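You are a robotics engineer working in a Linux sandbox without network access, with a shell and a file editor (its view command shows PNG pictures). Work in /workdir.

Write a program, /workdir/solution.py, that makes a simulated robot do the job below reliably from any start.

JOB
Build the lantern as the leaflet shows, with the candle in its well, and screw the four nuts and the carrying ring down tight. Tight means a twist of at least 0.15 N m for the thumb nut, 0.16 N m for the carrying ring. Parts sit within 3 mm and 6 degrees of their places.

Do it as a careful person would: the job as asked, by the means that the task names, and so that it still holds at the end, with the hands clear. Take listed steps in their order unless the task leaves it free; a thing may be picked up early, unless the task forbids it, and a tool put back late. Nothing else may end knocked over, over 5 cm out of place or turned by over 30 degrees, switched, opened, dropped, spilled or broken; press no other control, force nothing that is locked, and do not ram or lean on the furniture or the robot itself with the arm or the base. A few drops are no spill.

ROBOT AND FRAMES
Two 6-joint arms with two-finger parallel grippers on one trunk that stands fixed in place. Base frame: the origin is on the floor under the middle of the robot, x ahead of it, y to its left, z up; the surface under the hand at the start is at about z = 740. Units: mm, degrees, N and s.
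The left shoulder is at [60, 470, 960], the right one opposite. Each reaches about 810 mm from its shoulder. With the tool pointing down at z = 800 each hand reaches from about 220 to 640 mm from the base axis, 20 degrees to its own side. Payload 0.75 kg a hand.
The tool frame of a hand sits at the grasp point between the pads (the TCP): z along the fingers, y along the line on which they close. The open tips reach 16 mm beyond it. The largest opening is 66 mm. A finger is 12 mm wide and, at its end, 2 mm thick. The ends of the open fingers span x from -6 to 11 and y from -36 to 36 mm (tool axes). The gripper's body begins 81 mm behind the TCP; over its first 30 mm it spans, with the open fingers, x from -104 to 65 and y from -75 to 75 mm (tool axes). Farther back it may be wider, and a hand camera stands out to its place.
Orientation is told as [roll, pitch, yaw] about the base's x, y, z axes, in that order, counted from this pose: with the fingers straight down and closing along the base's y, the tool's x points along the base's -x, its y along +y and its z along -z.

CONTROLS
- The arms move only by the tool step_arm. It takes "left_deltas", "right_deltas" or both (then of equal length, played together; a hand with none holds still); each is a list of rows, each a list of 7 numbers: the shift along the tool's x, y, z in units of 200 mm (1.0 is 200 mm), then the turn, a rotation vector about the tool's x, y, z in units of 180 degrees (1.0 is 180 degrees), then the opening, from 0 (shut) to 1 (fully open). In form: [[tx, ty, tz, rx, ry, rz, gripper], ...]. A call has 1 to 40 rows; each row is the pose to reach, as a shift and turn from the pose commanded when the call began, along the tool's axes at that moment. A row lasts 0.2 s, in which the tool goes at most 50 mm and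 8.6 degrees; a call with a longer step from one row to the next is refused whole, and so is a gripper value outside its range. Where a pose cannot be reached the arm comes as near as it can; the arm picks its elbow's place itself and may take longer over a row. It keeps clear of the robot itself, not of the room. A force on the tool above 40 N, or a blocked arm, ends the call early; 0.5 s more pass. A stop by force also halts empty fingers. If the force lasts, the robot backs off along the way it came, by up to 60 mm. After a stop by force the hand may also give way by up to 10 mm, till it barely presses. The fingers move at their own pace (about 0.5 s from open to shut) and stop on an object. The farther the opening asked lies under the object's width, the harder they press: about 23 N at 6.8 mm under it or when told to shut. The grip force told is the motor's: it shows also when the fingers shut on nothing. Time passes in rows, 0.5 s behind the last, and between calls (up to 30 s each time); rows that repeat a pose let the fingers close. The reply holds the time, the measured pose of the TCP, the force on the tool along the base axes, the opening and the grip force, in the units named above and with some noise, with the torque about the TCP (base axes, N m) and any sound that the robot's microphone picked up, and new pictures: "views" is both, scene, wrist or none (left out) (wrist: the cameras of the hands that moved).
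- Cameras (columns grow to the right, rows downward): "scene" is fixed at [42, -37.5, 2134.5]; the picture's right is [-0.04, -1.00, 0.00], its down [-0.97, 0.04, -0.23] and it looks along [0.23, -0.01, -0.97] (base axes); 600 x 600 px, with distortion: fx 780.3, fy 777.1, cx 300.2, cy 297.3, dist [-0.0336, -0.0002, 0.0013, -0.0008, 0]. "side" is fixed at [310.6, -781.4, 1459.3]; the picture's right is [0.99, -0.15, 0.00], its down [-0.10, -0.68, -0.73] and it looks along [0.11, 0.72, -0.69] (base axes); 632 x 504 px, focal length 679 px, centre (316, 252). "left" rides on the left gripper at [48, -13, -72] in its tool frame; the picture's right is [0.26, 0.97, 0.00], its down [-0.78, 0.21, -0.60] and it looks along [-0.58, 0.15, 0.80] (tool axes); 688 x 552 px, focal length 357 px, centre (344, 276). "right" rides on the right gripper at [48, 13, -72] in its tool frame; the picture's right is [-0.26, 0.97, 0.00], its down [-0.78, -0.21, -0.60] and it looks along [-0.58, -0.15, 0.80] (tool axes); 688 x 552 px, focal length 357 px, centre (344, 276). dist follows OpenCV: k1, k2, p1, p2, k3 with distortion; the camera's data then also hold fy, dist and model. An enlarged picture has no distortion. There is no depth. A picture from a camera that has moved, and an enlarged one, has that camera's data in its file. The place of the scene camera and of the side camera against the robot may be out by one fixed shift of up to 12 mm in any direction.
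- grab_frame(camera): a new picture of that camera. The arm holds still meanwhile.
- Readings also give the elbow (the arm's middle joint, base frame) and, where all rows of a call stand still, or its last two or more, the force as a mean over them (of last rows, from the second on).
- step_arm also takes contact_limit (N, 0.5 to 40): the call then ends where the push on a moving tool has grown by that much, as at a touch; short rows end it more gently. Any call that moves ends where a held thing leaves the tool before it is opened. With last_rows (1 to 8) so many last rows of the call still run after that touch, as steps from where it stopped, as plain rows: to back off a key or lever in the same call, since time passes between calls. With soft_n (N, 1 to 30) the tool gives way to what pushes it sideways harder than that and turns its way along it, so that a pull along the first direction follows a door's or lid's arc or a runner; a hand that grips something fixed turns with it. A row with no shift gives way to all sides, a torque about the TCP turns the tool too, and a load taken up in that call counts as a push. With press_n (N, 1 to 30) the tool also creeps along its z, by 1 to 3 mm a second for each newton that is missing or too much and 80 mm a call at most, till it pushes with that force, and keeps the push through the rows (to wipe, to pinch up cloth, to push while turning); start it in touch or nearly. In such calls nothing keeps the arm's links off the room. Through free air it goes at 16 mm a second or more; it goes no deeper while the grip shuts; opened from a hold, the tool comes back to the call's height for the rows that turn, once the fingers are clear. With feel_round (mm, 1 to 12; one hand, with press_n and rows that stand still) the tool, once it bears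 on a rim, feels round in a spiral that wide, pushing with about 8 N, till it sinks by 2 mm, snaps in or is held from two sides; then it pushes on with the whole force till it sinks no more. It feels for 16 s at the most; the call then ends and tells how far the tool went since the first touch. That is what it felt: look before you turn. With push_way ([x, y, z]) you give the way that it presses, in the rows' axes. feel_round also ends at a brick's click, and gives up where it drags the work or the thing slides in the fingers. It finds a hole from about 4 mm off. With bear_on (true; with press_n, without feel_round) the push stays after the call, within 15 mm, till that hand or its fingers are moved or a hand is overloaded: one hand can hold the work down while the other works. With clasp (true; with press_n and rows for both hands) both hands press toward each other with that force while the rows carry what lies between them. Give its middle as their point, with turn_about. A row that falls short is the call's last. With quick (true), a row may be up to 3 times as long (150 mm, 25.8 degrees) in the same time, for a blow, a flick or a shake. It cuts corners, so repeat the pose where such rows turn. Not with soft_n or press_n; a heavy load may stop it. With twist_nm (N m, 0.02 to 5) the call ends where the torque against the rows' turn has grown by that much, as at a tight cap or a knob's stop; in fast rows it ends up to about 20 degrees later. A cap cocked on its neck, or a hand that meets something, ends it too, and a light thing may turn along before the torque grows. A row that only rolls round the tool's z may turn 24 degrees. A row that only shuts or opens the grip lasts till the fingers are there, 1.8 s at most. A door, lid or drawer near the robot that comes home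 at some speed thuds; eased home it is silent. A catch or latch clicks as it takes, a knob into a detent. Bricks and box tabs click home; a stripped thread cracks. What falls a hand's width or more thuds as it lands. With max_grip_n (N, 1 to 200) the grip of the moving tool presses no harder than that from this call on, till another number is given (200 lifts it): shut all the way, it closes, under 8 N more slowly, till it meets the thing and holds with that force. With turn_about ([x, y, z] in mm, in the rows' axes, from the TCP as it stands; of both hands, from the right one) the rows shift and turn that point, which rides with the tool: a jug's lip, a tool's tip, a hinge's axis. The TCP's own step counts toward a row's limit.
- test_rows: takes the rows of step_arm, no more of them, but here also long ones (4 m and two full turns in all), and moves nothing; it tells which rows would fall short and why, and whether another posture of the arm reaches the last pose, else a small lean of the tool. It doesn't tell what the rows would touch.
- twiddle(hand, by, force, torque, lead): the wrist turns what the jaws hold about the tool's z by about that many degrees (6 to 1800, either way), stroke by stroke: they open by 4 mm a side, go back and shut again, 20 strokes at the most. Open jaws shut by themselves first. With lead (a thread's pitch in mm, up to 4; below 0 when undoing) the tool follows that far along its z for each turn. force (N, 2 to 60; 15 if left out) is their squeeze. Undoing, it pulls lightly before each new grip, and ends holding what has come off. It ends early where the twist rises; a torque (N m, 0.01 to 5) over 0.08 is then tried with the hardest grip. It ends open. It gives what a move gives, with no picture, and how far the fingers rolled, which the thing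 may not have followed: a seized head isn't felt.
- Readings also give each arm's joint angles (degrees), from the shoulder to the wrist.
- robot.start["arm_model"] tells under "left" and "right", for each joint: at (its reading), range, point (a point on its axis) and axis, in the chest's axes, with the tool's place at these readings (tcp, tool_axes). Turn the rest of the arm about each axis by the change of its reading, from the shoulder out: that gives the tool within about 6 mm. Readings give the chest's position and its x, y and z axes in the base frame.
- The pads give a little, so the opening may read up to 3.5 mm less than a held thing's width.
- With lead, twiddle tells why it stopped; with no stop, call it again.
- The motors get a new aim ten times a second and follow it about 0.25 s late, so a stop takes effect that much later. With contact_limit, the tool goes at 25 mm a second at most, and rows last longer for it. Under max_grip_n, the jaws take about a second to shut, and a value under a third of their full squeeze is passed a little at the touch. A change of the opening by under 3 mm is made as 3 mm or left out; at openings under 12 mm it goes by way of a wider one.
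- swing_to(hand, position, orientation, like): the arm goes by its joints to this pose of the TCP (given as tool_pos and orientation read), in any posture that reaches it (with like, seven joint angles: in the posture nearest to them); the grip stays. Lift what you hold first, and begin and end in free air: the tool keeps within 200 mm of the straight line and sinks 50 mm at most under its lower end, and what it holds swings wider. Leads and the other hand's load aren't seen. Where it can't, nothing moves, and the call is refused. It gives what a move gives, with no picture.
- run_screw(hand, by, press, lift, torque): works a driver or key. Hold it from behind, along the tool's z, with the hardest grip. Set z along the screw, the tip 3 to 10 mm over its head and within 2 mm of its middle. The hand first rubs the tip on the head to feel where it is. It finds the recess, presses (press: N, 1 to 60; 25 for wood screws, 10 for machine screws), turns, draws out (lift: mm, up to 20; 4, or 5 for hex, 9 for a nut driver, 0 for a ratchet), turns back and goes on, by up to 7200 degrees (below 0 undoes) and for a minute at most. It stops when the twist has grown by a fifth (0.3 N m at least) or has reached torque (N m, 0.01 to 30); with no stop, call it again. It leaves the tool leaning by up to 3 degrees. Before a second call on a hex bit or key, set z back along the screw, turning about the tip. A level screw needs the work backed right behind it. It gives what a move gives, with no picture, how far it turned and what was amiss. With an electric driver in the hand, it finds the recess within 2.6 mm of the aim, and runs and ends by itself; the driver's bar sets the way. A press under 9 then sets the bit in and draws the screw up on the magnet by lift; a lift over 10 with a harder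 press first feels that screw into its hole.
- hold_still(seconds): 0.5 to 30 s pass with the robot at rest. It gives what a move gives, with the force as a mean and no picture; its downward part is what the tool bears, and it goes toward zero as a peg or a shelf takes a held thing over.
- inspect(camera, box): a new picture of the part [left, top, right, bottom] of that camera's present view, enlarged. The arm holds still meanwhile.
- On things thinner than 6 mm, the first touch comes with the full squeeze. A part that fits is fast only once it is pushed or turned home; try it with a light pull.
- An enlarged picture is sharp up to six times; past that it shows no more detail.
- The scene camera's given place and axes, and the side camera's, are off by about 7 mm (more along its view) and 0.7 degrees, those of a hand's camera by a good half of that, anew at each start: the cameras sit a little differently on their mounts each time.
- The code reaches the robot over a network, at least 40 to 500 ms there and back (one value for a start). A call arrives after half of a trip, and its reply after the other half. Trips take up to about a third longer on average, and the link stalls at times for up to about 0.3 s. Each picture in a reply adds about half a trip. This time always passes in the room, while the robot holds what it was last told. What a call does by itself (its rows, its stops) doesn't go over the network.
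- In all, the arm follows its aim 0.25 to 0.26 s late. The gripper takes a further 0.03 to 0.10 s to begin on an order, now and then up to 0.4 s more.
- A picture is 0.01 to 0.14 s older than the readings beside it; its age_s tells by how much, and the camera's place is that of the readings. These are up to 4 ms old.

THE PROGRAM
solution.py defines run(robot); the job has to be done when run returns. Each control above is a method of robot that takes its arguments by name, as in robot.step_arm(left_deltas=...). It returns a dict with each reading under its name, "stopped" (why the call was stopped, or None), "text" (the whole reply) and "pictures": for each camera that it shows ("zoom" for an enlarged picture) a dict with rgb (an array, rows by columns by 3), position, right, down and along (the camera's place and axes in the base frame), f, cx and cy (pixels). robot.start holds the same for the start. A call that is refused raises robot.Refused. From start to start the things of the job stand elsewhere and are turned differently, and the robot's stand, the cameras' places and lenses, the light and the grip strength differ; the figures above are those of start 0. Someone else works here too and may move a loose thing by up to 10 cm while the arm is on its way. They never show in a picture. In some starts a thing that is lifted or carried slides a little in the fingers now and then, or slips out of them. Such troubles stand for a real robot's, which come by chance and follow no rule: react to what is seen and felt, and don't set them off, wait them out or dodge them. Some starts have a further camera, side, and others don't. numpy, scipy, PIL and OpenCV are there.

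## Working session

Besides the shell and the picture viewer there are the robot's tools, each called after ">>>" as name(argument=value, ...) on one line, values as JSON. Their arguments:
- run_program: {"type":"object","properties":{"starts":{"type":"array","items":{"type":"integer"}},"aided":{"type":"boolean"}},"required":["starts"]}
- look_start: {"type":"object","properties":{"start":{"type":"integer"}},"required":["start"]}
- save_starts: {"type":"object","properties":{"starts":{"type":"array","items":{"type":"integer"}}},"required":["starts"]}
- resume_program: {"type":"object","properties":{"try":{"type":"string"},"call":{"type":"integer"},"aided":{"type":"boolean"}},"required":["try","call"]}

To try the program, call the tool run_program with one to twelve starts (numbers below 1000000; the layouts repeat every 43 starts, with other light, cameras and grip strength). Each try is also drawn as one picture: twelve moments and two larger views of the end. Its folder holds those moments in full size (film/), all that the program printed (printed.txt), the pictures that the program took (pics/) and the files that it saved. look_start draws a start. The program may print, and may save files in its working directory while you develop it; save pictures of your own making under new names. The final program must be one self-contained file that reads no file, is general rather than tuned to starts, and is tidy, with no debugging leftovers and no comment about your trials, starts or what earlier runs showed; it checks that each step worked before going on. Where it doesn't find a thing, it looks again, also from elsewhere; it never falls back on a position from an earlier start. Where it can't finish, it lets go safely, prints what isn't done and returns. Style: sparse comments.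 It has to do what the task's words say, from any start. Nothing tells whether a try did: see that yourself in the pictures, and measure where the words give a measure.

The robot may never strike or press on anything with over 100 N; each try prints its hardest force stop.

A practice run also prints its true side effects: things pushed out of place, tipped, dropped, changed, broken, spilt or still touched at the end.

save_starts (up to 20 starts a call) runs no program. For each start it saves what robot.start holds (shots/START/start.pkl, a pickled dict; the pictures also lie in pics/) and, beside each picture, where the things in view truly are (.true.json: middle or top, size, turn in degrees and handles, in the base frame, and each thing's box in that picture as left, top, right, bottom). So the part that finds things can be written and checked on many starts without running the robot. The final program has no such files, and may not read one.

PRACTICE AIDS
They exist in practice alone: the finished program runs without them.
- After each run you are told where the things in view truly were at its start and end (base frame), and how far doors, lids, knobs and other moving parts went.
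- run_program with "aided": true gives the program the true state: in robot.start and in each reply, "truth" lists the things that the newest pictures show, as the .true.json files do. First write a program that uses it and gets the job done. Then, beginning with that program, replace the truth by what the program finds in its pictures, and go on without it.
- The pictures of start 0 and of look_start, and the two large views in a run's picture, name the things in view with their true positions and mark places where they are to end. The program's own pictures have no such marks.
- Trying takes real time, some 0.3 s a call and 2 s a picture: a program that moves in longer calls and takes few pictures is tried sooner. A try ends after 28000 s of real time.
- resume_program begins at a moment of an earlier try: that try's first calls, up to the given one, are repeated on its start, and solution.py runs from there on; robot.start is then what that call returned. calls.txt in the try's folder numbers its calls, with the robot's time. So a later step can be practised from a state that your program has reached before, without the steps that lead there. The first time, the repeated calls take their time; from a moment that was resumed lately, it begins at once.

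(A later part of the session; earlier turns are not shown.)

```bash
cd /workdir; cat dev/src/80_job.py | head -520
```

```text
# ---------------------------------------------------------------- the lantern

# A twist (N m) as high as the second shows at once that a screw is tight; a lower one has to be met several times.
TIGHT = (0.165, 0.24)


def ways_to_set_down(body):
    """Groups of poses in which a part may be left on the table: nearer to upright if it can, or else as it lies."""
    rests, up = [rest for rest, _ in ways_to_rest(body.kind)], body.T[2, :3]
    same = [rest for rest in rests if rest[2, :3] @ up > 0.8]
    if body.kind == "pane":
        return []
    if body.kind == "ring" or lean_of(body.T) < 30:
        return [same or rests]
    if body.kind != "nut":
        return [rests[:1], same or rests[1:]]
    # a nut is turned a quarter at a time, and tips over the last few degrees by itself
    rolled = [rests[2] @ flat(0, 0, 0, roll) for roll in range(0, 360, 60)]
    goals, same = (rolled, rests[1:2]) if lean_of(body.T) > 135 else (rests[:1], rolled)
    return [[resting("nut", rotvec(goal[:3, :3] @ rot(12 * unit(np.cross(up, goal[2, :3]))))) for goal in goals], same]


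class Job(Hands):
    def __init__(self, robot):
        super().__init__(robot)
        self.seats = self.world.seats
        self.surveyed, self.site, self.home = False, None, None

    def survey(self):
        parts = [body for kind in BIG + SMALL for body in self.world.parts[kind]]
        self.park(*self.arms)
        sights = [self.sight(name) for name in self.cameras]
        for sight in sights:
            self.discover(sight, parts[:4])
        self.search(parts[:4])
        any(sight.find_leaflet() for sight in sights)
        for sight in sights[1:]:
            for body in parts[:4]:
                sight.confirms(body, near=(12, 3))
        for sight in sights:
            self.discover(sight, parts)
        self.front = sights[0].table_front()
        for post in self.world.parts["post"]:
            self.read_grooves(post, sights[0].close_up([post]), sights[0].camera, 1.5, ROUGH_NOISE)
        for arm in self.arms:
            self.calibrate(arm)
        self.search(parts)
        self.map_table()
        self.surveyed = True

    def site_costs(self, sites):
        """How awkward it is to screw at each of these poses of the base, and how near other things are."""
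        world = self.world
        small = [body for kind in SMALL for body in world.parts[kind]]
        relief = Relief(world, [self.base] + small)
        foot = Solid(box((-72, -72, 0), (72, 72, 1))).skin(24) @ sites[:, :3, :3].transpose(0, 2, 1) + sites[:, None, :3, 3]
        costs = sum(weight * (relief.height(foot, margin).max(1) > TABLE + 1)
                    for margin, weight in ((10, 1000), (26, 3), (44, 1)))
        spare = foot[..., 0].min(1) - self.front
        costs = costs + np.maximum(20 - spare, 0) / 10 + 1000 * (spare < 0) * (norm(sites[:, :3, 3] - self.base.p) > 1)
        for body in small:
            inside = abs(np.einsum("nji,nj->ni", sites[:, :3, :3], body.middle - sites[:, :3, 3])[:, :2]).max(1)
            costs = costs + 1.5 * (inside < 100 + body.shape.solids[0].radius)
        for point in [(50 * a, 50 * b, 185) for a, b in CORNERS] + [(0, 0, 255)]:
            at = sites[:, :3, :3] @ point + sites[:, :3, 3]
            costs = costs + np.min([arm.strain(upright(arm, at)) for arm in self.arms], 0)
        return costs

    def choose_site(self):
        """Where the lantern is best built."""
        here = self.base.T
        places = grid((240, here[1, 3] - 140), (480, here[1, 3] + 140), 10).reshape(-1, 3)
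        sites = np.array([here] + [flat(*p, yaw) for p in places for yaw in range(0, 90, 15)])
        costs = self.site_costs(sites) + norm(sites[:, :3, 3] - here[:3, 3]) / 120 - 3.5 * (np.arange(len(sites)) == 0)
        picked = [k for k in np.argsort(costs)[:600:4] if costs[k] < 500]
        sites, costs = sites[picked], costs[picked]
        for kind in ("post", "pane", "roof"):
            targets = [T for site in sites for T in self.seat_targets(kind, site)]
            bodies = self.world.parts[kind]
            table = np.array([least_costs(self.arms, body, targets, self.seats[kind][0].entry + 12) for body in bodies])
            table = table.reshape(len(bodies), len(sites), len(bodies), -1).min(3).transpose(1, 0, 2)
            costs = costs + [0.7 * t[linear_sum_assignment(t)].sum() for t in table]
        best, least = here, np.inf
        for k in np.argsort(costs)[:15]:
            if costs[k] < least:
                carry = plan_carry(self.arms, self.base, sites[k], self.cleared(sites[k]))[0] if picked[k] else 5
                if costs[k] + 0.3 * (carry - 5) < least:
                    best, least = sites[k], costs[k] + 0.3 * (carry - 5)
        return best

    def in_the_way(self, site):
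        """The small parts that lie on the site, or too near it to be taken later."""
        found = []
        for body in (b for kind in SMALL for b in self.world.parts[kind]):
            gap = abs(apply(inv(site) @ body.T, body.shape.points)[:, :2]).max(1).min() - 72
            if gap < 25 or (gap < 90 and not self.can_take(body, body.T, site)):
                found.append(body)
        return found

    def cleared(self, site):
        small = [b for kind in SMALL for b in self.world.parts[kind]]
        return Relief(self.world, [self.base] + [b for b in small if abs(apply(inv(site), b.middle)[:2]).max() < 100])

    def seat_targets(self, kind, site=None, only=None):
        """The poses that a part of this kind may be brought to, with the lantern at site."""
        found = []
        for seat in [only] if only else self.seats[kind]:
            local = seat.local if seat.parent is self.base else self.seats["roof"][0].local @ seat.local
            if seat.body is None:
                found += seat.targets(seat.T if site is None else site @ local)
        return found

    def can_take(self, body, T, site=None, seat=None):
        """The best move of a body from T to its seat: now, or once the lantern stands at site."""
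        targets, rise = self.seat_targets(body.kind, site, seat), self.seats[body.kind][0].entry + 12
        before = Relief(self.world, [body] + [self.base] * (site is not None), site)
        after = before if site is None else Relief(self.world, self.world.bodies)
        return plan_move(self.arms, body, T, targets[::1 + len(targets) // 30], rise, before, after, True)

    def make_room(self):
        self.search([body for kind in BIG + SMALL for body in self.world.parts[kind]])
        self.site = self.choose_site()
        for body in self.in_the_way(self.site):
            self.ferry(body)
        if norm(self.site[:3, 3] - self.base.p) > 3:
            self.move_base()
        self.site, self.home = None, self.base.T

    def free_places(self, body, rest, relief):
        """Where on the table there is room for a body in the pose rest, the handiest places first."""
        size = int(norm(apply(rest, body.shape.points)[:, :2]).max())
        places = self.places[relief.height(self.places, size + 18) < TABLE + 1]
        strain = np.min([arm.strain(upright(arm, places + 20 * Z)) for arm in self.arms], 0).clip(0, 9)
        hemmed = sum(relief.height(places, size + margin) > TABLE + 30 for margin in (36, 60, 90))
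        picked = []
        for place in places[np.argsort(norm(places - body.p) / 150 + strain + hemmed)]:
            if len(picked) < 30 and all(norm(place - other) > 40 for other in picked):
                picked.append(place)
        return picked

    def stopovers(self, body):
        """Free slots, and then free places on the table: for each, the poses that the body may take there."""
        for slot in self.world.slots.get(body.kind, []):
            if slot.empty:
                yield slot, slot.targets()
        for rests in ways_to_set_down(body):
            rests = [shifted(rest, -apply(rest, body.shape.middle) * (1, 1, 0)) for rest in rests]
            for place in self.free_places(body, rests[0], Relief(self.world, [body], self.site)):
                yield None, [flat(*place, yaw) @ rest for rest in rests for yaw in range(0, 360, 30)]

    def ferries(self, body, seat, margin):
        """Moves to stopovers, each with its slot and the cost of going on from there to the seat."""
        def onward(T):
            move = self.can_take(body, T if slot else level(T, ways_to_rest(body.kind)), self.site, seat)
            return move.cost if move else 60 + lean_of(T) / 4

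        before, after, options = Relief(self.world, [body]), Relief(self.world, [body], self.site), []
        for slot, targets in self.stopovers(body):
            move = plan_move(self.arms, body, body.T, targets, 30, before, after, margin=margin)
            if move and lean_of(move.target) > 30:
                costs = np.resize([onward(T) for T in targets[:12]], len(targets))
                targets = [T for T, cost in zip(targets, costs) if cost < min(costs) + 5]
                move = plan_move(self.arms, body, body.T, targets, 30, before, after, margin=margin) or move
            if move:
                options.append((move, slot, onward(move.target)))
            if sum(1 if cost < 60 else 0.3 for _, _, cost in options) >= 4:
                break
        return options

    def ferry(self, body, seat=None, limit=np.inf):
        """Sets a part down where it is easier than limit to bring it to its seat. Tells whether it did."""
        options = [option for option in self.ferries(body, seat, 4) if option[2] < limit]
        if limit < np.inf and (not options or body.ferried > 1):
            return False
        options = options or self.ferries(body, seat, 0)
        if not options or body.ferried > 9:
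            body.forget()
            raise Trouble(f"the {body.kind} cannot be brought to its place")
        move, slot, _ = min(options, key=lambda option: 0.5 * option[0].cost + option[2])
        self.reach_for(move, body)
        self.close_on(move, body)
        self.stow(move.arm, body, slot, move.target)
        body.ferried += 1
        return True

    def stow(self, arm, body, slot, target):
        if slot:
            self.insert(arm, body, slot, target)
        else:
            self.lift(arm, body)
            self.set_down(arm, body, target)

    def move_base(self):
        """Carries the base to the site with both hands."""
        base, grasps = self.base, GRASPS["base"]
        _, way, holds = plan_carry(self.arms, base, self.site, Relief(self.world, [base]))
        if way is None:
            raise Trouble("the base cannot be carried")
        for arm, G in zip(self.arms, holds):
            arm.opening = grasps.opening
            self.approach(arm, base, shifted(base.T @ G, 45 * Z), alone=arm is self.arms[0])
        way[0], way[1] = base.T, shifted(base.T, (way[1][2, 3] - TABLE) * Z)
        goals = [base.T @ G for G in holds]
        play({arm: arm.line(T, 12) for arm, T in zip(self.arms, goals)})
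        for arm, T in zip(self.arms, goals):
            arm.settle(T, PAD, 1.2, 3)
        for arm in self.arms:
            arm.shut(grasps.width)
            self.check_hold(arm, base)
        way = [between(A, B, t) for A, B in zip(way, way[1:]) for t in np.linspace(0, 1, 2 + int(norm(B[:3, 3] - A[:3, 3]) / 8))[1:]]
        stopped = play({arm: [arm.solve(T @ G) for T in way + way[-1:]] for arm, G in zip(self.arms, holds)}, free=False)
        base.rest(level(between(*(arm.T @ inv(G) for arm, G in zip(self.arms, holds)), 0.5), ways_to_rest("base")), 4, 2)
        for arm in self.arms:
            arm.play([arm.q], free=False)
            arm.grip(grasps.opening)
        play({arm: arm.line(shifted(arm.T, 45 * Z), 12) for arm in self.arms})
        if not self.sees(self.arms[0], base) or stopped:
            raise Trouble("the base did not arrive")

    def choose(self, kind):
        """The next part of a kind, its seat and the way there, if there is one."""
        loose = [b for b in self.world.parts[kind] if b.seat is None]
        self.search(loose)
        loose.sort(key=lambda b: norm(b.p - shoulder(self.nearest_arms(b.p)[0].hand)))
        seats = [seat for seat in self.seats[kind] if seat.body is None]
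        rise = seats[0].entry + 12
        table = np.array([[least_costs(self.arms, body, seat.targets(), rise).min() for seat in seats] for body in loose])
        pairs = [(body, seat) for body in loose for seat in seats if norm((body.p - seat.T[:3, 3])[:2]) < 15]
        pairs += [(body, seats[k]) for body, k in zip(loose, linear_sum_assignment(table)[1])]
        for body, seat in pairs + [(body, seat) for body in loose for seat in seats]:
            relief = Relief(self.world, [body])
            move = plan_move(self.arms, body, body.T, seat.targets(), rise, relief, relief, True)
            if move:
                return body, seat, move
            if kind == "post" and seat.guides(body) and abs(seat.miss(body)[2]) < 8:
                return body, seat, None
        return loose[0], None, None

    def install(self, kind):
        body, seat, move = self.choose(kind)
        if seat is None:
            return self.ferry(body)
        if move is None:
            arm, at = self.best_arm(body.p + 120 * Z), body.p + 170 * Z
            self.approach(arm, body, upright(arm, at))
            if not seat.takes(body):
                return self.make_way(body)
        elif move.cost > 13 and not seat.guides(body) and self.ferry(body, seat, move.cost - 5):
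            return
        else:
            self.reach_for(move, body)
            if not seat.takes(body):
                self.close_on(move, body)
                self.insert(move.arm, body, seat, move.target)
        body.attach(seat.parent)
        self.world.assume(body, seat.nearest(body), (0.5, 0.5, 20 if seat.thread else 0.05, 0.2, 0.2, 2))
        body.seat = seat
        if kind == "pane":
            self.review_posts(self.eyes(move.arm, body)[0], body)

    def review_posts(self, arm, pane):
        """Notes the posts beside a pane that the hand's last picture shows lifted onto the rims of their sockets."""
        for seat in self.seats["post"]:
            post = seat.body
            beside = post and norm(post.p - pane.p) < 60
            if beside and self.world.prefer(arm.view, arm.camera, post, [shifted(seat.local, 5 * Z)], 5):
                post.seat = None
                post.loosen((0.5, 0.5, 3, 0.5, 0.5, 5))

    def make_way(self, post):
        """Takes out one of the panes that hem a post in."""
        panes = [pane for pane in self.world.parts["pane"] if pane.seat and norm(pane.p - post.p) < 60]
        if not panes:
            raise Trouble("the post cannot be grasped")
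        panes[-1].seat = None
        self.ferry(panes[-1])

    def insert(self, arm, body, seat, target):
        """Brings a held body into a seat or slot, lets go and checks that it stays."""
        guided = seat.guides(body)
        if not guided:
            self.lift(arm, body)
            self.travel(arm, shifted(target, (seat.T[2, 3] + seat.entry + 12 - target[2, 3]) * Z) @ inv(body.local))
            self.check_hold(arm, body)
        if body.kind == "pane" or seat.thread:
            facing = seat.T[:3, 1] if body.kind == "pane" else np.cross(arm.T[:3, 1], Z)
            self.stand_by(arm, apply(seat.T, (seat.entry + 10) * Z), facing, 12 if body.kind == "pane" else 3)
        if not self.watch(arm, body, seat, 2) and not guided:
            self.peek(arm, body, seat)
        if not guided:
            self.check_room(arm, body, seat)
            self.enter(arm, body, seat)
        if not seat.thread:
            self.lower(arm, body, seat, release(Relief(self.world), body, self.over(body, seat, 0), not guided)[1])
        self.let_go(arm, body, arm.width + 10)
        body.attach(seat.parent)
        if not seat.thread:
            body.local = shifted(body.local, -seat.miss(body)[2] * Z)
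        body.loosen((0.7, 0.7, 1.5, 0.7, 0.7, 1))
        seat.holder.nudge(1, 0.7)
        self.confirm(arm, body)
        if not seat.takes(body):
            raise Trouble(f"the {body.kind} does not sit in its place")

    def watch(self, arm, body, seat, slack=1):
        """Measures a held body against what it goes into. Tells whether that showed."""
        self.check_hold(arm, body)
        seat.holder.nudge(1.0, 0.7)
        body.slacken(slack)
        first, *others = self.eyes(arm, body)
        seen = self.look(first, seat.parent, body)
        if body not in seen:
            raise Trouble(f"the {body.kind} was not seen in the hand")
        seen += [b for eye in others for b in self.look(eye, seat.parent, body, wary=False)]
        return seat.holder in seen or seat.parent in seen

    def check_room(self, arm, body, seat):
        """A body that has slipped in the fingers may leave the hand no way to bring it home."""
        T = self.over(body, seat, seat.entry * seat.thread)
        slipped = norm(untwist(body.local @ body.pinch)) > 8
        if slipped and (Relief(self.world).room(apply(T, hand_points(arm.gap)), 0) < -4 or np.isinf(arm.strain(T))):
            raise Trouble(f"the {body.kind} has slipped in the fingers")

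    def peek(self, arm, body, seat):
        """Steps back to see past a held body."""
        here, holder = arm.T, seat.holder
        back = -unit(arm.camera.T[:3, 2] * (1, 1, 0))
        for far in (90, 150):
            self.travel(arm, arm.pose_at(raised(arm, shifted(here, far * back), here[2, 3] + 5)))
            holder.nudge(far / 30, far / 50)
            if holder in self.look(arm):
                return self.travel(arm, self.over(body, seat, seat.entry + 12))
        raise Trouble(f"the {holder.kind} was not seen")

    @staticmethod
    def over(body, seat, height):
        """The tool's pose with the held body so high above its seat."""
        return shifted(seat.nearest(body), height * Z) @ inv(body.local)

    def enter(self, arm, body, seat):
        """Sways a held body on the rod, grooves or well until it sinks in."""
        twist_by, ease, drift = 2.0 * (body.kind in ("pane", "roof")), 0, np.zeros(3)
        for attempt in range(14):
            foot, aside = body.local[:3, 3], -drift / (attempt + 1.2) * (body.kind != "pane")
            arm.settle(shifted(self.over(body, seat, seat.entry + 5), aside), foot, 1.3, 3)
            T = shifted(self.over(body, seat, seat.entry + ease), aside)
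            arm.sway(T, foot, (0.5, 3.5), (2, min(5 + attempt, 9)), (0, twist_by), lead_in=arm.line(T, 2))
            ease += np.clip((arm.force[2] - 4.5) / 3, -1, 1.5)
            for _ in range(3):
                bearing = arm.force[2] > 4.5
                self.watch(arm, body, seat)
                if seat.guides(body) and seat.sunk(body) > seat.bite:
                    return
                if bearing or seat.sunk(body) > seat.bite:
                    break
                T = self.over(body, seat, seat.entry - seat.sunk(body) - 2)
                arm.sway(T, foot, (1, 3), (1.5, 3), (0, twist_by / 2), 6, arm.line(T, 2))
            drift += np.clip((body.p - seat.T[:3, 3]) * (1, 1, 0) - aside, -5, 5)
            for _ in range(3):
                if seat.miss(body)[2] < seat.entry + 7:
                    arm.move(shifted(arm.T, (seat.entry + 14 - seat.miss(body)[2]) * Z), step=6)
            body.square(arm.tool)
            self.watch(arm, body, seat)
        raise Trouble(f"the {body.kind} did not go in")

    def lower(self, arm, body, seat, short):
        """Slides a held body down its guide and works it home, or to so many mm short of that."""
        for attempt in range(14 if body.kind == "post" else 7):
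            height, middle = seat.miss(body)[2] - short, apply(body.local, body.shape.middle)
            T = self.over(body, seat, max(height - 3, 0) if body.kind == "post" else short)
            if height > 16:
                arm.move(self.over(body, seat, short + 8), step=12, free=False, contact_limit=14)
            elif body.kind != "post" or height < 3.3:
                arm.sway(self.over(body, seat, short), middle, (1, 3), (0, 1.5), rows=4, lead_in=arm.line(T, 3))
            elif attempt % 2 or attempt == 0:
                arm.sway(self.over(body, seat, 5), middle, (0, 2.5), (1, 3), (2.5, 1), 18, arm.line(T, 3))
            else:
                arm.grip(arm.width + 4)
                arm.sway(arm.T, middle, (0, 0), (5, 5))
                arm.move(T)
                arm.grip(0)
                body.loosen((0.5, 0.5, 3, 1, 1, 1))
            self.watch(arm, body, seat)
            if seat.miss(body)[2] < 1.5 + 1.2 * short:
                return
            if norm(seat.miss(body)[:2]) > 8:
                break
        raise Trouble(f"the {body.kind} did not go home")

    @staticmethod
    def stroke_start(arm, seat, height=0.0, ahead=1.0):
        """The tool's pose with the wrist wound back over a nut or the ring, whose axis lies ahead of the tool's."""
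        body, way = seat.body, SIDE[arm.hand]
        at = apply(seat.T, (0, 0, max(seat.miss(body)[2], 0) + height + (4.5 if body.kind == "ring" else 6.5)))
        q = arm.solve(upright(arm, at) @ arm.wrist.local @ arm.tool.local)
        q[5] = -158 * way
        if body.kind == "ring":
            askew = wrap(yaw_of(arm.pose_at(q) @ pose(R=TOOL_DOWN)) - yaw_of(body.T) - 68, 180) + 68
            q[5] += way * np.clip(askew, 0, 136)
        return arm.pose_at(q) @ pose(-ahead * X)

    def screw(self, seat):
        """Turns a nut or the ring down stroke by stroke, and then tightens it slowly."""
        body, ring = seat.body, seat.kind == "ring"
        arm = self.best_arm(body.p + 20 * Z)
        width, opening, span, clear, hop = (24, 50, 180, 55, 4) if ring else (20.5, 31, 316, 26, 14)
        arm.opening, snug, firm = opening, False, 0.0
        self.approach(arm, body, self.stroke_start(arm, seat, clear))
        arm.move(self.stroke_start(arm, seat, hop), step=12)
        for stroke in range(26):
            arm.settle(self.stroke_start(arm, seat, hop), PAD, 3, 2)
            arm.settle(self.stroke_start(arm, seat, ahead=3 if snug else 1), PAD, 1.2, 4)
            arm.shut(width)
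            self.check_hold(arm, body)
            start, twisted = arm.q[5], 0.0
            if snug:
                # pressing keeps the lantern from spinning under the ring, but costs the pads some of their hold
                arm.bear(-8 * ring * Z)
                twisted = self.tighten(arm)
                snug = twisted > 0.1
            else:
                # the strokes walk the lantern about, so they lean toward its site
                astray = (apply(self.home @ inv(self.base.T), body.p) - body.p) * (stroke > 0)
                arm.bear(unit(astray) * min(norm(astray) / 3, 3) - 5 * Z)
                snug = bool(arm.roll(span, 12, twist_nm=0.15))
            firm += np.interp(twisted, TIGHT, (0, 1))
            rolled = abs(arm.q[5] - start)
            by = rolled / 3 if twisted > 0.1 else rolled
            body.local = body.local @ flat(0, 0, -by / 360, -by)
            body.loosen((0.2, 0.2, 0.5, 0.3, 0.3, 4 + 6 * snug))
            arm.bear(0 * Z)
            arm.grip(opening)
            arm.move(shifted(arm.T, hop * Z), step=7)
            if firm < 1:
                arm.roll(-rolled, 23.5)
            self.base.nudge(1.5, 1 + 3 * snug)
            if body not in self.look(arm, self.base, body):
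                self.world.rewind(arm.view, arm.camera, body)
                self.confirm(arm, body)
            if firm >= 1:
                seat.tight = bool(seat.miss(body)[2] < 2.7)
                break
        arm.rise(clear + 20)
        if not seat.tight:
            raise Trouble(f"the {body.kind} did not come tight")

    @staticmethod
    def tighten(arm):
        """Turns on in small steps until the twist is ample or the pads slip. Returns the most twist held."""
        most = 0.0
        for _ in range(20):
            arm.roll(3, 1.5)
            if arm.torque > 0.16:
                most = max(most, arm.twist_felt())
            if most > TIGHT[1] or not arm.gripping:
                break
        return most

    def put_back(self, arm, body):
        """Sets a held body down wherever that is easiest."""
        relief = Relief(self.world)
        options = [(slot, T) for slot, targets in self.stopovers(body) for T in targets]
        tools = np.array([T for _, T in options]).reshape(-1, 4, 4) @ inv(body.local)
        costs = arm.strain(tools) + arm.strain(shifted(tools, 40 * Z)) + norm(tools[:, :3, 3] - arm.tool.p) / 200
        for k in np.argsort(costs)[:np.isfinite(costs).sum()]:
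            if np.isfinite(relief.crowding(tools[k], arm.width + 14)):
                return self.stow(arm, body, *options[k])
        raise Trouble(f"there is no place to set the {body.kind} down")

    def free_hands(self):
        """Leaves a held part on its guide or at a free place, and raises the hands."""
        for arm in self.arms:
            body = arm.held
            seats = self.seats[body.kind] + self.world.slots.get(body.kind, []) if body else []
            seat = next((seat for seat in seats if seat.guides(body)), None)
            if body and not arm.gripping:
                body.forget()
            elif seat:
                self.let_go(arm, body, arm.width + 10)
                body.attach(seat.parent)
                body.loosen((1, 1, 8, 2, 2, 2))
                self.confirm(arm, body)
            elif body:
                self.put_back(arm, body)
            if arm.opening == 0:
                arm.play([arm.q], free=False)
                arm.grip(min(arm.gap + 12, MAX_GAP))
                arm.rise(50)

    def recover(self):
        self.free_hands()
        self.park(*self.arms)
        if self.base.found:
            self.base.nudge(3, 2)
            sight = self.sight("scene")
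            if not sight.confirms(self.base, 0.5):
                sight.track(self.base)

    def unfinished(self):
        return [seat for seats in self.seats.values() for seat in seats if not seat.done]

    def advance(self):
        kind = self.unfinished()[0].kind
        started = [seat for seat in self.unfinished() if seat.body is not None]
        if not self.surveyed:
            self.survey()
        elif self.home is None:
            self.make_room()
        elif started:
            self.screw(started[0])
        else:
            self.install(kind)

    def build(self):
        step, setbacks = self.advance, 0
        for _ in range(100):
            if setbacks > 20 or not self.unfinished():
                break
```

```bash
cd /workdir; sed -n 520,545p dev/src/80_job.py; cat dev/src/70_hands.py dev/src/60_plan.py
```

```text
                break
            try:
                step()
                step = self.advance
            except (Trouble, self.robot.Refused) as trouble:
                print(trouble)
                setbacks += 7 if isinstance(trouble, Lost) else 1
                step = self.advance if isinstance(trouble, Moved) else self.recover
        self.withdraw()

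    def withdraw(self):
        for _ in range(3):
            try:
                self.free_hands()
                self.park(*self.arms)
                break
            except (Trouble, self.robot.Refused) as trouble:
                print(trouble)
        left = [f"a {seat.kind} is not {'tight' if seat.body else 'in its place'}" for seat in self.unfinished()]
        print("Not done: " + "; ".join(left) if left else "The lantern is built.")


def run(robot):
    Job(robot).build()


# ---------------------------------------------------------------- seeing and handling

BIG = ("base", "rack", "board", "roof")
SMALL = ("candle", "cowl", "nut", "ring")


class Moved(Trouble):
    """A part is not where it was planned to be taken."""


class Lost(Trouble):
    """A part is not to be found."""


class Hands:
    """Looking, travelling, taking and letting go."""

    def __init__(self, robot):
        self.robot, self.world = robot, World()
        self.arms = [Arm(robot, self.world, hand) for hand in SIDE]
        self.base = self.world.one("base")
        self.cameras = {name: Frame(self.world, View(picture).told, None, (7, 7, 12, 0.7, 0.7, 0.7))
                        for name, picture in robot.start["pictures"].items() if name not in SIDE}
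        self.front, self.area, self.places = 170.0, AREA, None

    def sight(self, name):
        def enlarge(box):
            return View(self.robot.inspect(camera=name, box=box)["pictures"]["zoom"])
        return Sight(self.world, View(self.robot.grab_frame(camera=name)["pictures"][name]), self.cameras[name], enlarge)

    def look(self, arm, *wanted, wary=True):
        """Corrects the estimate by a picture of the hand's camera. Returns the bodies that were seen."""
        world, view, camera, seen = self.world, arm.picture(), arm.camera, []
        marks = [b for b in world.bodies if b.kind in BIG and b.parent is None]
        apart = [b for b in wanted if b not in marks]
        if max(np.sqrt(np.diag(b.doubt_in(camera))[:3]).max() for b in marks[:2]) > 6:
            world.measure(view, camera, [b for mark in marks for b in mark.load()], noise=ROUGH_NOISE, least=0.45)
        for body in sorted(marks, key=lambda b: b in wanted):
            group = [b for b in body.load() if b.kind != "pane" and not any(map(b.under, apart))]
            if world.measure(view, camera, group if body is self.base else [body], wary=wary and body in wanted).good:
                seen.append(body)
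        for body in apart:
            edge_on = body.kind == "pane" and abs(unit(camera.p - body.middle) @ body.T[:3, 1]) < 0.3
            group = [b for b in body.load() if b is body or b not in apart]
            if world.measure(view, camera, group, 0.5, wary and body is apart[-1],
                             noise=EDGE_ON_NOISE if edge_on else FIT_NOISE).good:
                seen.append(body)
        return seen

    def eyes(self, arm, body):
        """This hand and one that stands by, the one that sees the body better first."""
        eyes = [arm] + [other for other in self.arms if other is not arm and not other.parked]
        return eyes[::-1] if body.kind == "pane" else eyes

    def sees(self, arm, body):
        seen = False
        for eye in self.eyes(arm, body):
            seen |= body in self.look(eye, body, wary=not seen)
        return seen

    def stand_by(self, arm, point, facing, weight):
        """Brings the free hand to where it sees a point from the side, best along facing, clear of the working arm."""
        other = next(other for other in self.arms if other is not arm)
        self.park(other)
        relief, lens = Relief(self.world, walls=arm.skin()), other.camera.local
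        ray, options = lens[:3, :3] @ unit((0, -0.25, 1)), []
        for toward in range(0, 360, 12):
            for tilt in (22, 32, 42):
                R = rot(toward * Z) @ rot(-tilt * Y) @ TOOL_DOWN
                askew = weight * (1 - abs(R @ ray @ facing)) ** 2
                options += [(askew + far / 60, pose(point - R @ (lens[:3, 3] + far * ray), R))
                            for far in (230, 270, 310, 360) if askew < 4.3]
        costs, poses = map(np.array, zip(*options))
        costs = costs + 0.5 * other.strain(poses) + 3 * self.world.obstructed(point, poses[:, :3] @ lens[:, 3], arm.held, arm)
        for q in other.solve(poses[np.argsort(costs)[:np.isfinite(costs).sum()]]):
            if relief.room(other.skin(q), 40) > 25:
                path = other.curve(route(other, q, Relief(self.world), 1050))
                if all(relief.room(other.skin(at), 30) > 10 for at in path):
                    return other.play(path + path[-1:])

    def park(self, *arms):
        arms = [arm for arm in arms if not arm.parked]
        if arms:
            relief = Relief(self.world) if self.world.bodies else None
            play({arm: arm.curve(route(arm, PARKED, relief, 1050) if relief else [raised(arm, arm.T, 1060), PARKED])
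                  for arm in arms})

    def travel(self, arm, T, alone=True):
        if alone:
            self.park(*(other for other in self.arms if other is not arm))
        floor = 1050 if arm.q[0] < -30 else 0
        path = arm.curve(route(arm, arm.solve(T), Relief(self.world), floor))
        if arm.play(path + path[-1:]):
            raise Trouble("the arm was stopped on its way")

    def peer(self, arm, point, distance=290, roll=0, body=None):
        """Brings a hand to where its camera shows a point above the fingers. Tells whether there is such a pose."""
        toward, lens = np.degrees(np.arctan2(*(point - shoulder(arm.hand))[1::-1])), arm.camera.local
        ray, options = lens[:3, :3] @ unit((0, -0.3, 1)), []
        for yaw in range(-150, 151, 30):
            for tilt in range(-15, 50, 15):
                R = rot(tilt * np.cross(-Z, heading(toward))) @ rot((0, 0, toward + yaw)) @ TOOL_DOWN
                options += [(abs(yaw - roll) / 25 + abs(far - distance) / 40, pose(point - R @ (lens[:3, 3] + far * ray), R))
                            for far in range(distance - 40, distance + 200, 40)]
        costs, poses = map(np.array, zip(*options))
        costs = costs + arm.strain(poses) + np.where(poses[:, 2, 3] < 1000, np.inf, 0)
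        if body:
            costs += 5 * self.world.obstructed(point, poses[:, :3] @ lens[:, 3], body)
        if np.isfinite(costs.min()):
            arm.opening = MAX_GAP
            self.travel(arm, poses[costs.argmin()])
        return np.isfinite(costs.min())

    def nearest_arms(self, point):
        return sorted(self.arms, key=lambda arm: norm(point - shoulder(arm.hand)))

    def best_arm(self, point):
        return min(self.arms, key=lambda arm: arm.strain(upright(arm, point)))

    def calibrate(self, arm):
        """Learns how the arm's readings are out, from views of the parts with the wrist in several postures."""
        marks = [b for b in self.world.bodies if b.kind in BIG]
        point = (self.base.p + min(marks, key=lambda b: norm(b.p - shoulder(arm.hand))).p) / 2
        for roll in (-90, 0, 90):
            self.peer(arm, point, 330, roll)
            arm.sight_fingers(arm.picture())
            self.look(arm)

    def discover(self, sight, bodies):
        """Looks for the lost ones of some bodies in a picture: in seats that they were near, on the table, in other seats."""
        world, given_up = self.world, set()
        for body in bodies:
            if not body.found and body.kind not in given_up:
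                body.tumbled = any(b.tumbled for b in world.parts[body.kind] if b.seat is None)
                last, ways, areas, relief = body.T, ways_to_rest(body.kind)[:1], [self.area], None
                if body.tumbled:
                    ways, relief = ways_to_rest(body.kind), Relief(world, world.parts["leaflet"])
                    areas.insert(0, np.clip(body.p[:2] + np.outer((-1, 1), (90, 90)), *self.area))
                seats = [s for s in world.slots.get(body.kind, []) + world.seats.get(body.kind, [])
                         if self.places is not None and s.empty]
                near = [s for s in seats if norm(s.T[:3, 3] - body.p) < 30 or min(s.T[2, 3], body.p[2]) > TABLE + 130]
                if not (sight.finds_in(body, near) or any(sight.discover(body, ways, area, relief) for area in areas)
                        or sight.finds_in(body, [s for s in seats if s not in near])):
                    body.local = last
                    given_up.add(body.kind)
        return all(body.found for body in bodies)

    def hand_sight(self, arm):
        if self.base.found:
            self.look(arm)
        return Sight(self.world, arm.view if self.base.found else arm.picture(), arm.camera)

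    def sights(self, body):
        """Pictures that may show a lost body: of the fixed cameras, of where it was, and of all the table."""
        last = body.middle
        for name in self.cameras:
            self.park(*self.arms)
            yield self.sight(name)
        points = sorted(grid((240, -520), (660, 460), 190).reshape(-1, 3), key=lambda point: norm(point - last))
        points = sorted(points[:6], key=lambda p: p[1]) + sorted(points[6:], key=lambda p: p[1])
        if self.places is not None:
            below = np.r_[last[:2], Relief(self.world).height(last, 0) + 10]
            for arm, roll in product(self.nearest_arms(last), (0, 150)):
                if self.peer(arm, below, roll=roll):
                    yield self.hand_sight(arm)
        for roll in (0, 120):
            for point in points:
                arm = self.nearest_arms(point)[0]
                if self.peer(arm, point, roll=roll):
                    yield self.hand_sight(arm)
            body.tumbled = body.kind not in BIG

    def examine(self, body):
        """Makes sure from near by that a body has been found, and how it lies."""
        seen, ways = body.T, ways_to_rest(body.kind)
        if len(ways) == 1:
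            return True
        for arm, roll in product(self.nearest_arms(body.p), (0, 150)):
            body.rest(seen)
            if self.peer(arm, body.middle, 220, roll, body):
                if self.hand_sight(arm).identifies(body, ways, Relief(self.world, [body, self.world.one("leaflet")])):
                    return True
        body.forget()
        return False

    def search(self, bodies):
        """Looks for lost things until all are found."""
        lost = [body for body in bodies if not body.found]
        for sight in self.sights(lost[0]) if lost else ():
            before = [body.T for body in lost]
            self.discover(sight, lost)
            for body, T in zip(lost, before):
                if body.found and body.tumbled and body.parent is None and not self.examine(body):
                    body.local = T
            lost = [body for body in lost if not body.found]
            if not lost:
                return
        if lost:
            raise Lost(f"the {lost[0].kind} was not found")

    def map_table(self):
        """The places between the parts, and in front of them, where something may be set down."""
        P = np.vstack([apply(b.T, b.shape.points) for b in self.world.bodies if b.kind != "leaflet"])[:, :2]
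        self.area = np.maximum(P.min(0) - 130, (max(self.front - 10, 172), AREA[0][1])), np.minimum(P.max(0) + 130, AREA[1])
        P = np.vstack([P, P * (0, 1)])
        planes = ConvexHull(P).equations
        places = grid((max(self.front + 35, 225), AREA[0][1]), AREA[1], 12).reshape(-1, 3)
        self.places = places[(places[:, :2] @ planes[:, :2].T + planes[:, 2]).max(1) < -20]

    def read_grooves(self, post, view, camera, bonus, noise=FIT_NOISE):
        """Turns a post's estimate to where its grooves fit best."""
        others = [post.local @ flat(0, 0, 0, yaw) for yaw in (90, 180, 270)]
        if self.world.prefer(view, camera, post, others, bonus, noise):
            post.put(post.local, post.parent, (1, 1, 0.3, 0.2, 0.2, 1.5))

    def set_down(self, arm, body, target):
        """Stands a held body on the table."""
        self.travel(arm, shifted(target, 25 * Z) @ inv(body.local))
        self.check_hold(arm, body)
        body.slacken(2)
        self.look(arm, body)
        T = target @ inv(body.local)
        arm.move(shifted(T, 3 * Z), step=10)
        arm.sway(T, PAD, (1, 2), (0, 0), rows=2, lead_in=arm.line(T, 2))
        self.let_go(arm, body, arm.width + 14)
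        body.rest(level(body.T, ways_to_rest(body.kind)), 3, 4)
        self.confirm(arm, body)

    def approach(self, arm, body, T, alone=True):
        """Brings a hand to T, over a body, and makes sure that the body is still there."""
        before = body.T
        self.travel(arm, T, alone)
        body.nudge(1.5, 1.5)
        self.confirm(arm, body)
        if body.kind == "post":
            self.read_grooves(body, arm.view, arm.camera, 3)
        if body.kind == "nut" and body.parent is None and body.tumbled:
            if self.world.prefer(arm.view, arm.camera, body, [body.local @ pose(13 * Z, rot(180 * Y))], 3, ROUGH_NOISE):
                body.rest(body.T)
        if norm(body.p - before[:3, 3]) > 12 or norm(rotvec(inv(before) @ body.T)) > 12:
            raise Moved(f"the {body.kind} has moved")

    def reach_for(self, move, body):
        goal = body.T @ move.taken
        move.arm.opening = move.opening
        self.approach(move.arm, body, shifted(goal, standoff(body, body.T, goal) * Z))

    def confirm(self, arm, body):
        """Makes sure that a body is at or near its estimate."""
        if not self.sees(arm, body):
            body.forget()
            found = self.discover(Sight(self.world, arm.view, arm.camera), [body])
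            raise (Moved if found else Trouble)(f"the {body.kind} is not where it was")

    def close_on(self, move, body):
        arm, goal = move.arm, body.T @ move.taken
        arm.move(shifted(goal, 4 * Z), step=18)
        arm.move(goal, step=3)
        arm.settle(goal, PAD, 1.5, 2)
        arm.shut(move.width)
        if not arm.gripping:
            body.nudge(5, 5)
            raise Trouble(f"the {body.kind} was not grasped")
        body.pinch, body.tumbled = move.held, True
        body.square(arm.tool)

    def lift(self, arm, body):
        arm.move(shifted(arm.T, (34 if body.kind in ("pane", "post") else 22) * Z), step=15)
        self.check_hold(arm, body)

    @staticmethod
    def check_hold(arm, body):
        if not arm.gripping:
            raise Trouble(f"the {body.kind} is not in the fingers")

    def let_go(self, arm, body, opening):
        """Eases off, opens and draws the hand up."""
        arm.play([arm.q], free=False)
        body.attach(None)
        arm.grip(min(opening, MAX_GAP))
        arm.move(shifted(arm.T, standoff(body, body.T, arm.T) * Z), step=15)


# ---------------------------------------------------------------- planning

FINGER_SKIN = {side: solid.skin(5) for side, solid in FINGERS.items()}
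PALM_SKIN = np.vstack([solid.skin(14) for solid in PALM + [LENS]])
LANTERN = np.vstack([Solid(box((-72, -72, 0), (72, 72, 158))).skin(4), Solid(prism(28, 150, 210)).skin(4)])


def hand_points(gap):
    return np.vstack([P + side * gap / 2 * Y for side, P in FINGER_SKIN.items()] + [PALM_SKIN])


class Relief:
    """The heights of all that stands on the table, widened by a margin."""
    CELL, ORIGIN, SIZE = 2.0, np.array([-300, -1100]), (700, 1100)

    def __init__(self, world, but=(), site=None, walls=np.zeros((0, 3))):
        P = [apply(b.T, b.shape.skin) for b in world.bodies if b not in but and b.parent not in world.tools]
        P = np.vstack(P + [walls + 1000 * Z] + ([] if site is None else [apply(site, LANTERN)]))
        self.plain, self.widened, self.known = np.full(self.SIZE, TABLE, np.float32), {}, {}
        (x0, x1), (y0, y1) = self.cells(PLATFORM.points[[0, -1]])
        self.plain[x0:x1, y0:y1] = PLATFORM.points[-1, 2] + 28
        np.maximum.at(self.plain, self.cells(P), P[:, 2])

    def cells(self, P):
        at = np.clip((P[..., :2] - self.ORIGIN) / self.CELL, 0, np.array(self.SIZE) - 1).astype(int)
        return at[..., 0], at[..., 1]

    def height(self, P, margin):
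        if margin not in self.widened:
            size = 2 * int(round(margin / self.CELL)) + 1
            self.widened[margin] = cv2.dilate(self.plain, cv2.getStructuringElement(cv2.MORPH_ELLIPSE, (size, size)))
        return self.widened[margin][self.cells(P)]

    def room(self, P, margin):
        return (P[..., 2] - self.height(P, margin)).min(-1)

    def crowding(self, T, gap, least=4):
        """How tight it is for a hand at T; infinite with less than the least margin."""
        key = (gap, least, *np.rint(T[:3] * (100, 100, 100, 2)).ravel())
            P = apply(T, hand_points(gap))
            P[-len(PALM_SKIN):, 2] -= 4
            steps = ((least, np.inf), (8, 2.7), (16, 0.7))
            self.known[key] = next((cost for margin, cost in steps if self.room(P, margin) < 0.2), 0)


class Grasps:
    """Ways to hold a part: the tool's pose in its frame to take it, and once the pads have squared it."""

    def __init__(self, width, yaws, tilts, spots, skews=((0, 0),), clearance=9, deeper=0):
        self.width, self.opening = width, min(width + 2 * clearance, MAX_GAP)
        taken, held, costs = [], [], []
        for (spot, cost), yaw, tilt, (lean, turn) in product(spots, yaws, tilts, skews):
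            spot = spot if np.ndim(spot) == 2 else pose(spot)
            G = pose(R=rot(tilt * Y) @ TOOL_DOWN) @ pose(deeper * Z - PAD)
            taken.append(pose(R=rot(lean * X)) @ spot @ flat(0, 0, 0, yaw + turn) @ G)
            held.append(spot @ flat(0, 0, 0, yaw) @ G)
            costs.append(cost + abs(lean) + abs(turn))
        self.taken, self.held, self.costs = map(np.array, (taken, held, costs))


def both_ways(*tilts):
    return [0] + [sign * t for t in tilts for sign in (1, -1)]


def hoop_spots():
    """Where the hoop of a lying ring can be pinched."""
    rest = ways_to_rest("ring")[0][0]
    for angle in range(-100, 101, 25):
        out = rot(angle * Y) @ Z
        x, y, z = apply(rest, 28.7 * Z + 15 * out)
        across = rest[:3, :3] @ out
        for height in (3.6, 5.2, 7):
            yield inv(rest) @ flat(x, y, height, np.degrees(np.arctan2(-across[0], across[1]))), 3 + abs(height - z + 1) / 2


ROUND, SQUARE = range(0, 360, 15), range(0, 360, 90)
STEEP, FLAT = both_ways(12, 22, 31, 39, 46), both_ways(45, 55, 65, 78, 90, 106)[1:]
GRASPS = {
    "post": Grasps(22, SQUARE, STEEP, [((0, 0, 62), 0), ((0, 0, 78), 0.5), ((0, 0, 95), 1.5), ((0, 0, 106), 3)]),
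    "pane": Grasps(3, (0, 180), STEEP + [55, -55], [((0, 0, 76), 0), ((0, 0, 84), 0.5), ((0, 0, 92), 2), ((0, 0, 102), 4)]
                   + [((x, 0, z), z / 12) for x in (-22, 22) for z in (84, 102)], clearance=11),
    "candle": Grasps(44, ROUND, STEEP, [((0, 0, 42), 0), ((0, 0, 51), 0.7)], clearance=8),
    "roof": Grasps(34, SQUARE, STEEP, [((0, 0, 27), 0), ((0, 0, 33), 1)]),
    "cowl": Grasps(54, ROUND, STEEP, [((0, 0, 3.6), 0), ((0, 0, 5.2), 0.3), ((0, 0, 7.5), 1.5)]),
    "nut": Grasps(20.5, ROUND, STEEP, [((0, 0, 7), 0), ((0, 0, 9), 1)]),
    "ring": Grasps(24, (0, 180), STEEP, [((0, 0, 5), 0), ((0, 0, 7), 0.5)]),
    "base": Grasps(5.5, ROUND, STEEP, [((0, 0, 128), 0)], clearance=11),
}
FAR_PANE = Grasps(3, (0, 180), both_ways(39, 46, 55)[1:], [((x, 0, z), 10) for x in (-32, 32) for z in (92, 102)],
                  list(product(both_ways(4), both_ways(5))), 16)
ROLLED = [side + roll for side in (90, 270) for roll in both_ways(11, 22, 33)]
LYING_GRASPS = {
    "post": [Grasps(22, (90, 270), FLAT, [((0, 0, 75), 0), ((0, 0, 100), 1)], deeper=3)],
    "candle": [Grasps(44, ROUND, FLAT, [((0, 0, 40), 0)], clearance=8, deeper=8)],
    "nut": [Grasps(20.5, ROUND, FLAT + both_ways(120, 133, 141, 160)[1:] + [180],
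                   [((0, 0, 7.5), 0), ((0, 0, 5), 1)], deeper=1),
            Grasps(13, (0, 180), STEEP + [55, -55], [(pose(6.5 * Z, rot(-90 * X)), 4)], [(0, 0), (0, 15), (0, -15)], 10)],
    "ring": [Grasps(24, ROLLED, FLAT + [122, -122, 138, -138], [((0, 0, 6), 0)], clearance=12, deeper=4.5),
             Grasps(6, (0, 180), STEEP, hoop_spots(), clearance=6.5)],
}


class Move:
    """One way to take a part to a pose."""

    def __init__(self, cost, arm, grasps, k, target):
        self.cost, self.arm, self.target = cost, arm, target
        self.taken, self.held, self.width, self.opening = grasps.taken[k], grasps.held[k], grasps.width, grasps.opening


def grasps_for(body, T):
    """The grasps for a body at T. Only the first set suits a move to its seat."""
    if lean_of(T) < 30:
        return [GRASPS[body.kind]] + [FAR_PANE] * (body.kind == "pane")
    return LYING_GRASPS.get(body.kind, [])


def standoff(body, T, tool):
    """How far above its grasp the hand is clear of a body at T."""
    return max(30.0, apply(T, body.shape.points)[:, 2].max() + 14 - apply(tool, TIP * Z)[..., 2])


def upright(arm, points):
    """Poses of a hand that points straight down, with its pads at the points and its wrist not rolled."""
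    out = unit((points - shoulder(arm.hand)) * (1, 1, 0))
    T = np.zeros(out.shape[:-1] + (4, 4))
    T[..., :3, 0], T[..., :3, 1], T[..., :3, 2], T[..., :3, 3], T[..., 3, 3] = -out, np.cross(Z, out), -Z, points + PAD[2] * Z, 1
    return T


def move_costs(arm, grasps, T, targets, rise, watched):
    """How awkward each grasp is for each target. A watched move is better with the camera looking down."""
    picks = T @ grasps.taken
    costs = grasps.costs + arm.strain(picks) + 0.3 * arm.strain(shifted(picks, 50 * Z)) + 8 * abs(picks[:, 2, 1])
    ks = np.flatnonzero(np.isfinite(costs) & (abs(picks[:, 2, 1]) < 0.3) & (lean_of(picks) > 120))
    puts = targets[None] @ grasps.held[ks, None]
    table = np.full((len(picks), len(targets)), np.inf)
    table[ks] = (costs[ks, None] + 0.5 * (arm.strain(puts) + arm.strain(shifted(puts, rise * Z)))
                 + abs(arm.solve(puts)[..., 5] - arm.solve(picks[ks])[:, None, 5]) / 150
                 + watched * (np.maximum(-puts[..., 2, 0] - 0.15, 0) / 0.13) ** 2)
    return table


def release(relief, body, T, fresh):
    """The cost of letting a part go with the hand at T, and how far above T that is best done.
    A pane that comes fresh to its grooves can slide down the last bit by itself."""
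    gap, least = GRASPS[body.kind].width + 8, 8 if body.kind == "candle" else 4
    heights = (20, 10, 0) if fresh and body.kind == "pane" else (0,)
    return min(((relief.crowding(shifted(T, h * Z), gap, least) + h / 10, h) for h in heights), key=lambda pair: pair[0])


def plan_move(arms, body, T, targets, rise, before, after, watched=False, margin=4):
    """The best way to take a body from T to one of the targets, arriving from rise mm above it."""
    best, limit = None, 45
    for grasps in grasps_for(body, T)[:1 if watched else 2]:
        costs = np.array([move_costs(arm, grasps, T, np.array(targets), rise, watched) + 0.5 * (arm.q[0] < -30)
                          for arm in arms])
        for a, k, j in zip(*np.unravel_index(np.argsort(costs, axis=None), costs.shape)):
            if costs[a, k, j] >= limit:
                break
            cost = costs[a, k, j] + before.crowding(T @ grasps.taken[k], grasps.opening, margin)
            if cost < limit:
                cost += release(after, body, targets[j] @ grasps.held[k], norm((T - targets[j])[:2, 3]) > 15)[0]
            if cost < limit:
                best, limit = Move(cost, arms[a], grasps, k, targets[j]), cost
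    return best


def least_costs(arms, body, targets, rise):
    """For each target, how awkward the best watched move of a body is, whatever stands about."""
    return np.min([np.full(len(targets), 25)] + [move_costs(arm, grasps, body.T, np.array(targets), rise, True).min(0)
                                                 for arm in arms for grasps in grasps_for(body, body.T)[:1]], 0)


def plan_carry(arms, base, site, relief):
    """How both hands can take the base by two opposite rods: the poses it goes through and each hand's grasp."""
    grasps, outline, best = GRASPS["base"], base.shape.solids[0].skin(8), (np.inf, None, None)
    hand = hand_points(grasps.opening)[::4]
    for turn in wrap(yaw_of(site) - yaw_of(base.T), 90) + np.array([0, 90, -90]):
        for late in (0, 0.8, 0.4):
            ts = np.linspace(0, 1, 16)
            way = np.array([flat(*base.p + t * (site[:3, 3] - base.p), yaw_of(base.T) + turn * np.clip((t - late) / (1 - late), 0, 1))
                            for t in ts])
            lift = 16 + max(relief.height(apply(T, outline), 8).max() for T in way) - TABLE
            for a, b in CORNERS:
                cost, holds = abs(turn) / 30 + late + (lift / 20) ** 2, []
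                for arm, rod in zip(arms, (flat(50 * a, 50 * b, 0), flat(-50 * a, -50 * b, 0))):
                    G = rod @ grasps.held
                    apart = ((hand @ G[:, :3, :3].transpose(0, 2, 1) + G[:, None, :3, 3]) @ unit(rod[:3, 3])).min(1)
                    costs = sum(arm.strain(shifted(T @ G, lift * Z)) for T in way[::5]) / 2 + np.maximum(45 - apart, 0) / 5
                    costs[(apart < 25) | (np.ptp([arm.solve(T @ G)[:, 5] for T in way[::3]], axis=0) > 200)] = np.inf
                    k = next((k for k in np.argsort(costs)[:20]
                              if all(np.isfinite(relief.crowding(T @ G[k], grasps.opening)) for T in way[::15])), None)
                    cost += np.inf if k is None else costs[k]
                    holds.append(G[k])
                if cost < best[0]:
                    best = cost, [way[0], *shifted(way, lift * Z), way[-1]], holds
    return best


def raised(arm, T, z):
    """Joint angles for T lifted to z, drawn in toward the shoulder where that is out of reach."""
    T = shifted(T, max(z - T[2, 3], 0) * Z)
    w = apply(T, -HAND * Z) - shoulder(arm.hand)
    spare = np.sqrt(max(597 ** 2 - w[2] ** 2, 1)) - norm(w[:2])
    return np.clip(arm.solve(shifted(T, min(spare, 0) * unit(w * (1, 1, 0)))), LOWEST, HIGHEST)


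def route(arm, q, relief, floor=0):
    """The corners of a way to the joint angles q that clears the table's things."""
    load = [apply(b.local, b.shape.hull) for b in arm.world.bodies if b.parent is arm.tool]
    P = np.vstack([hand_points(max(arm.gap, arm.opening))[::3]] + load)

    def room(q):
        return relief.room(apply(arm.pose_at(q), P), 16)

    start, end = arm.T, arm.pose_at(q)
    best = None
    for z in range(int(max(min(start[2, 3], end[2, 3]), floor)), 1240, 25):
        tops = [raised(arm, T, z) if T[2, 3] < z else at for T, at in ((start, arm.q), (end, q))]
        count = int(max(norm(start[:3, 3] - end[:3, 3]) / 18, abs(tops[0] - tops[1]).max() / 7)) + 2
        least = min(room(at) for at in np.linspace(*tops, count))
        if best is None or least > best[0]:
            best = least, z
        if least > (12 if count < 5 else 24):
            break
    up, down = ([raised(arm, T, z) for z in np.arange(best[1], T[2, 3] + 5, -45)] for T in (start, end))
    return up[::-1] + down + [q]
```

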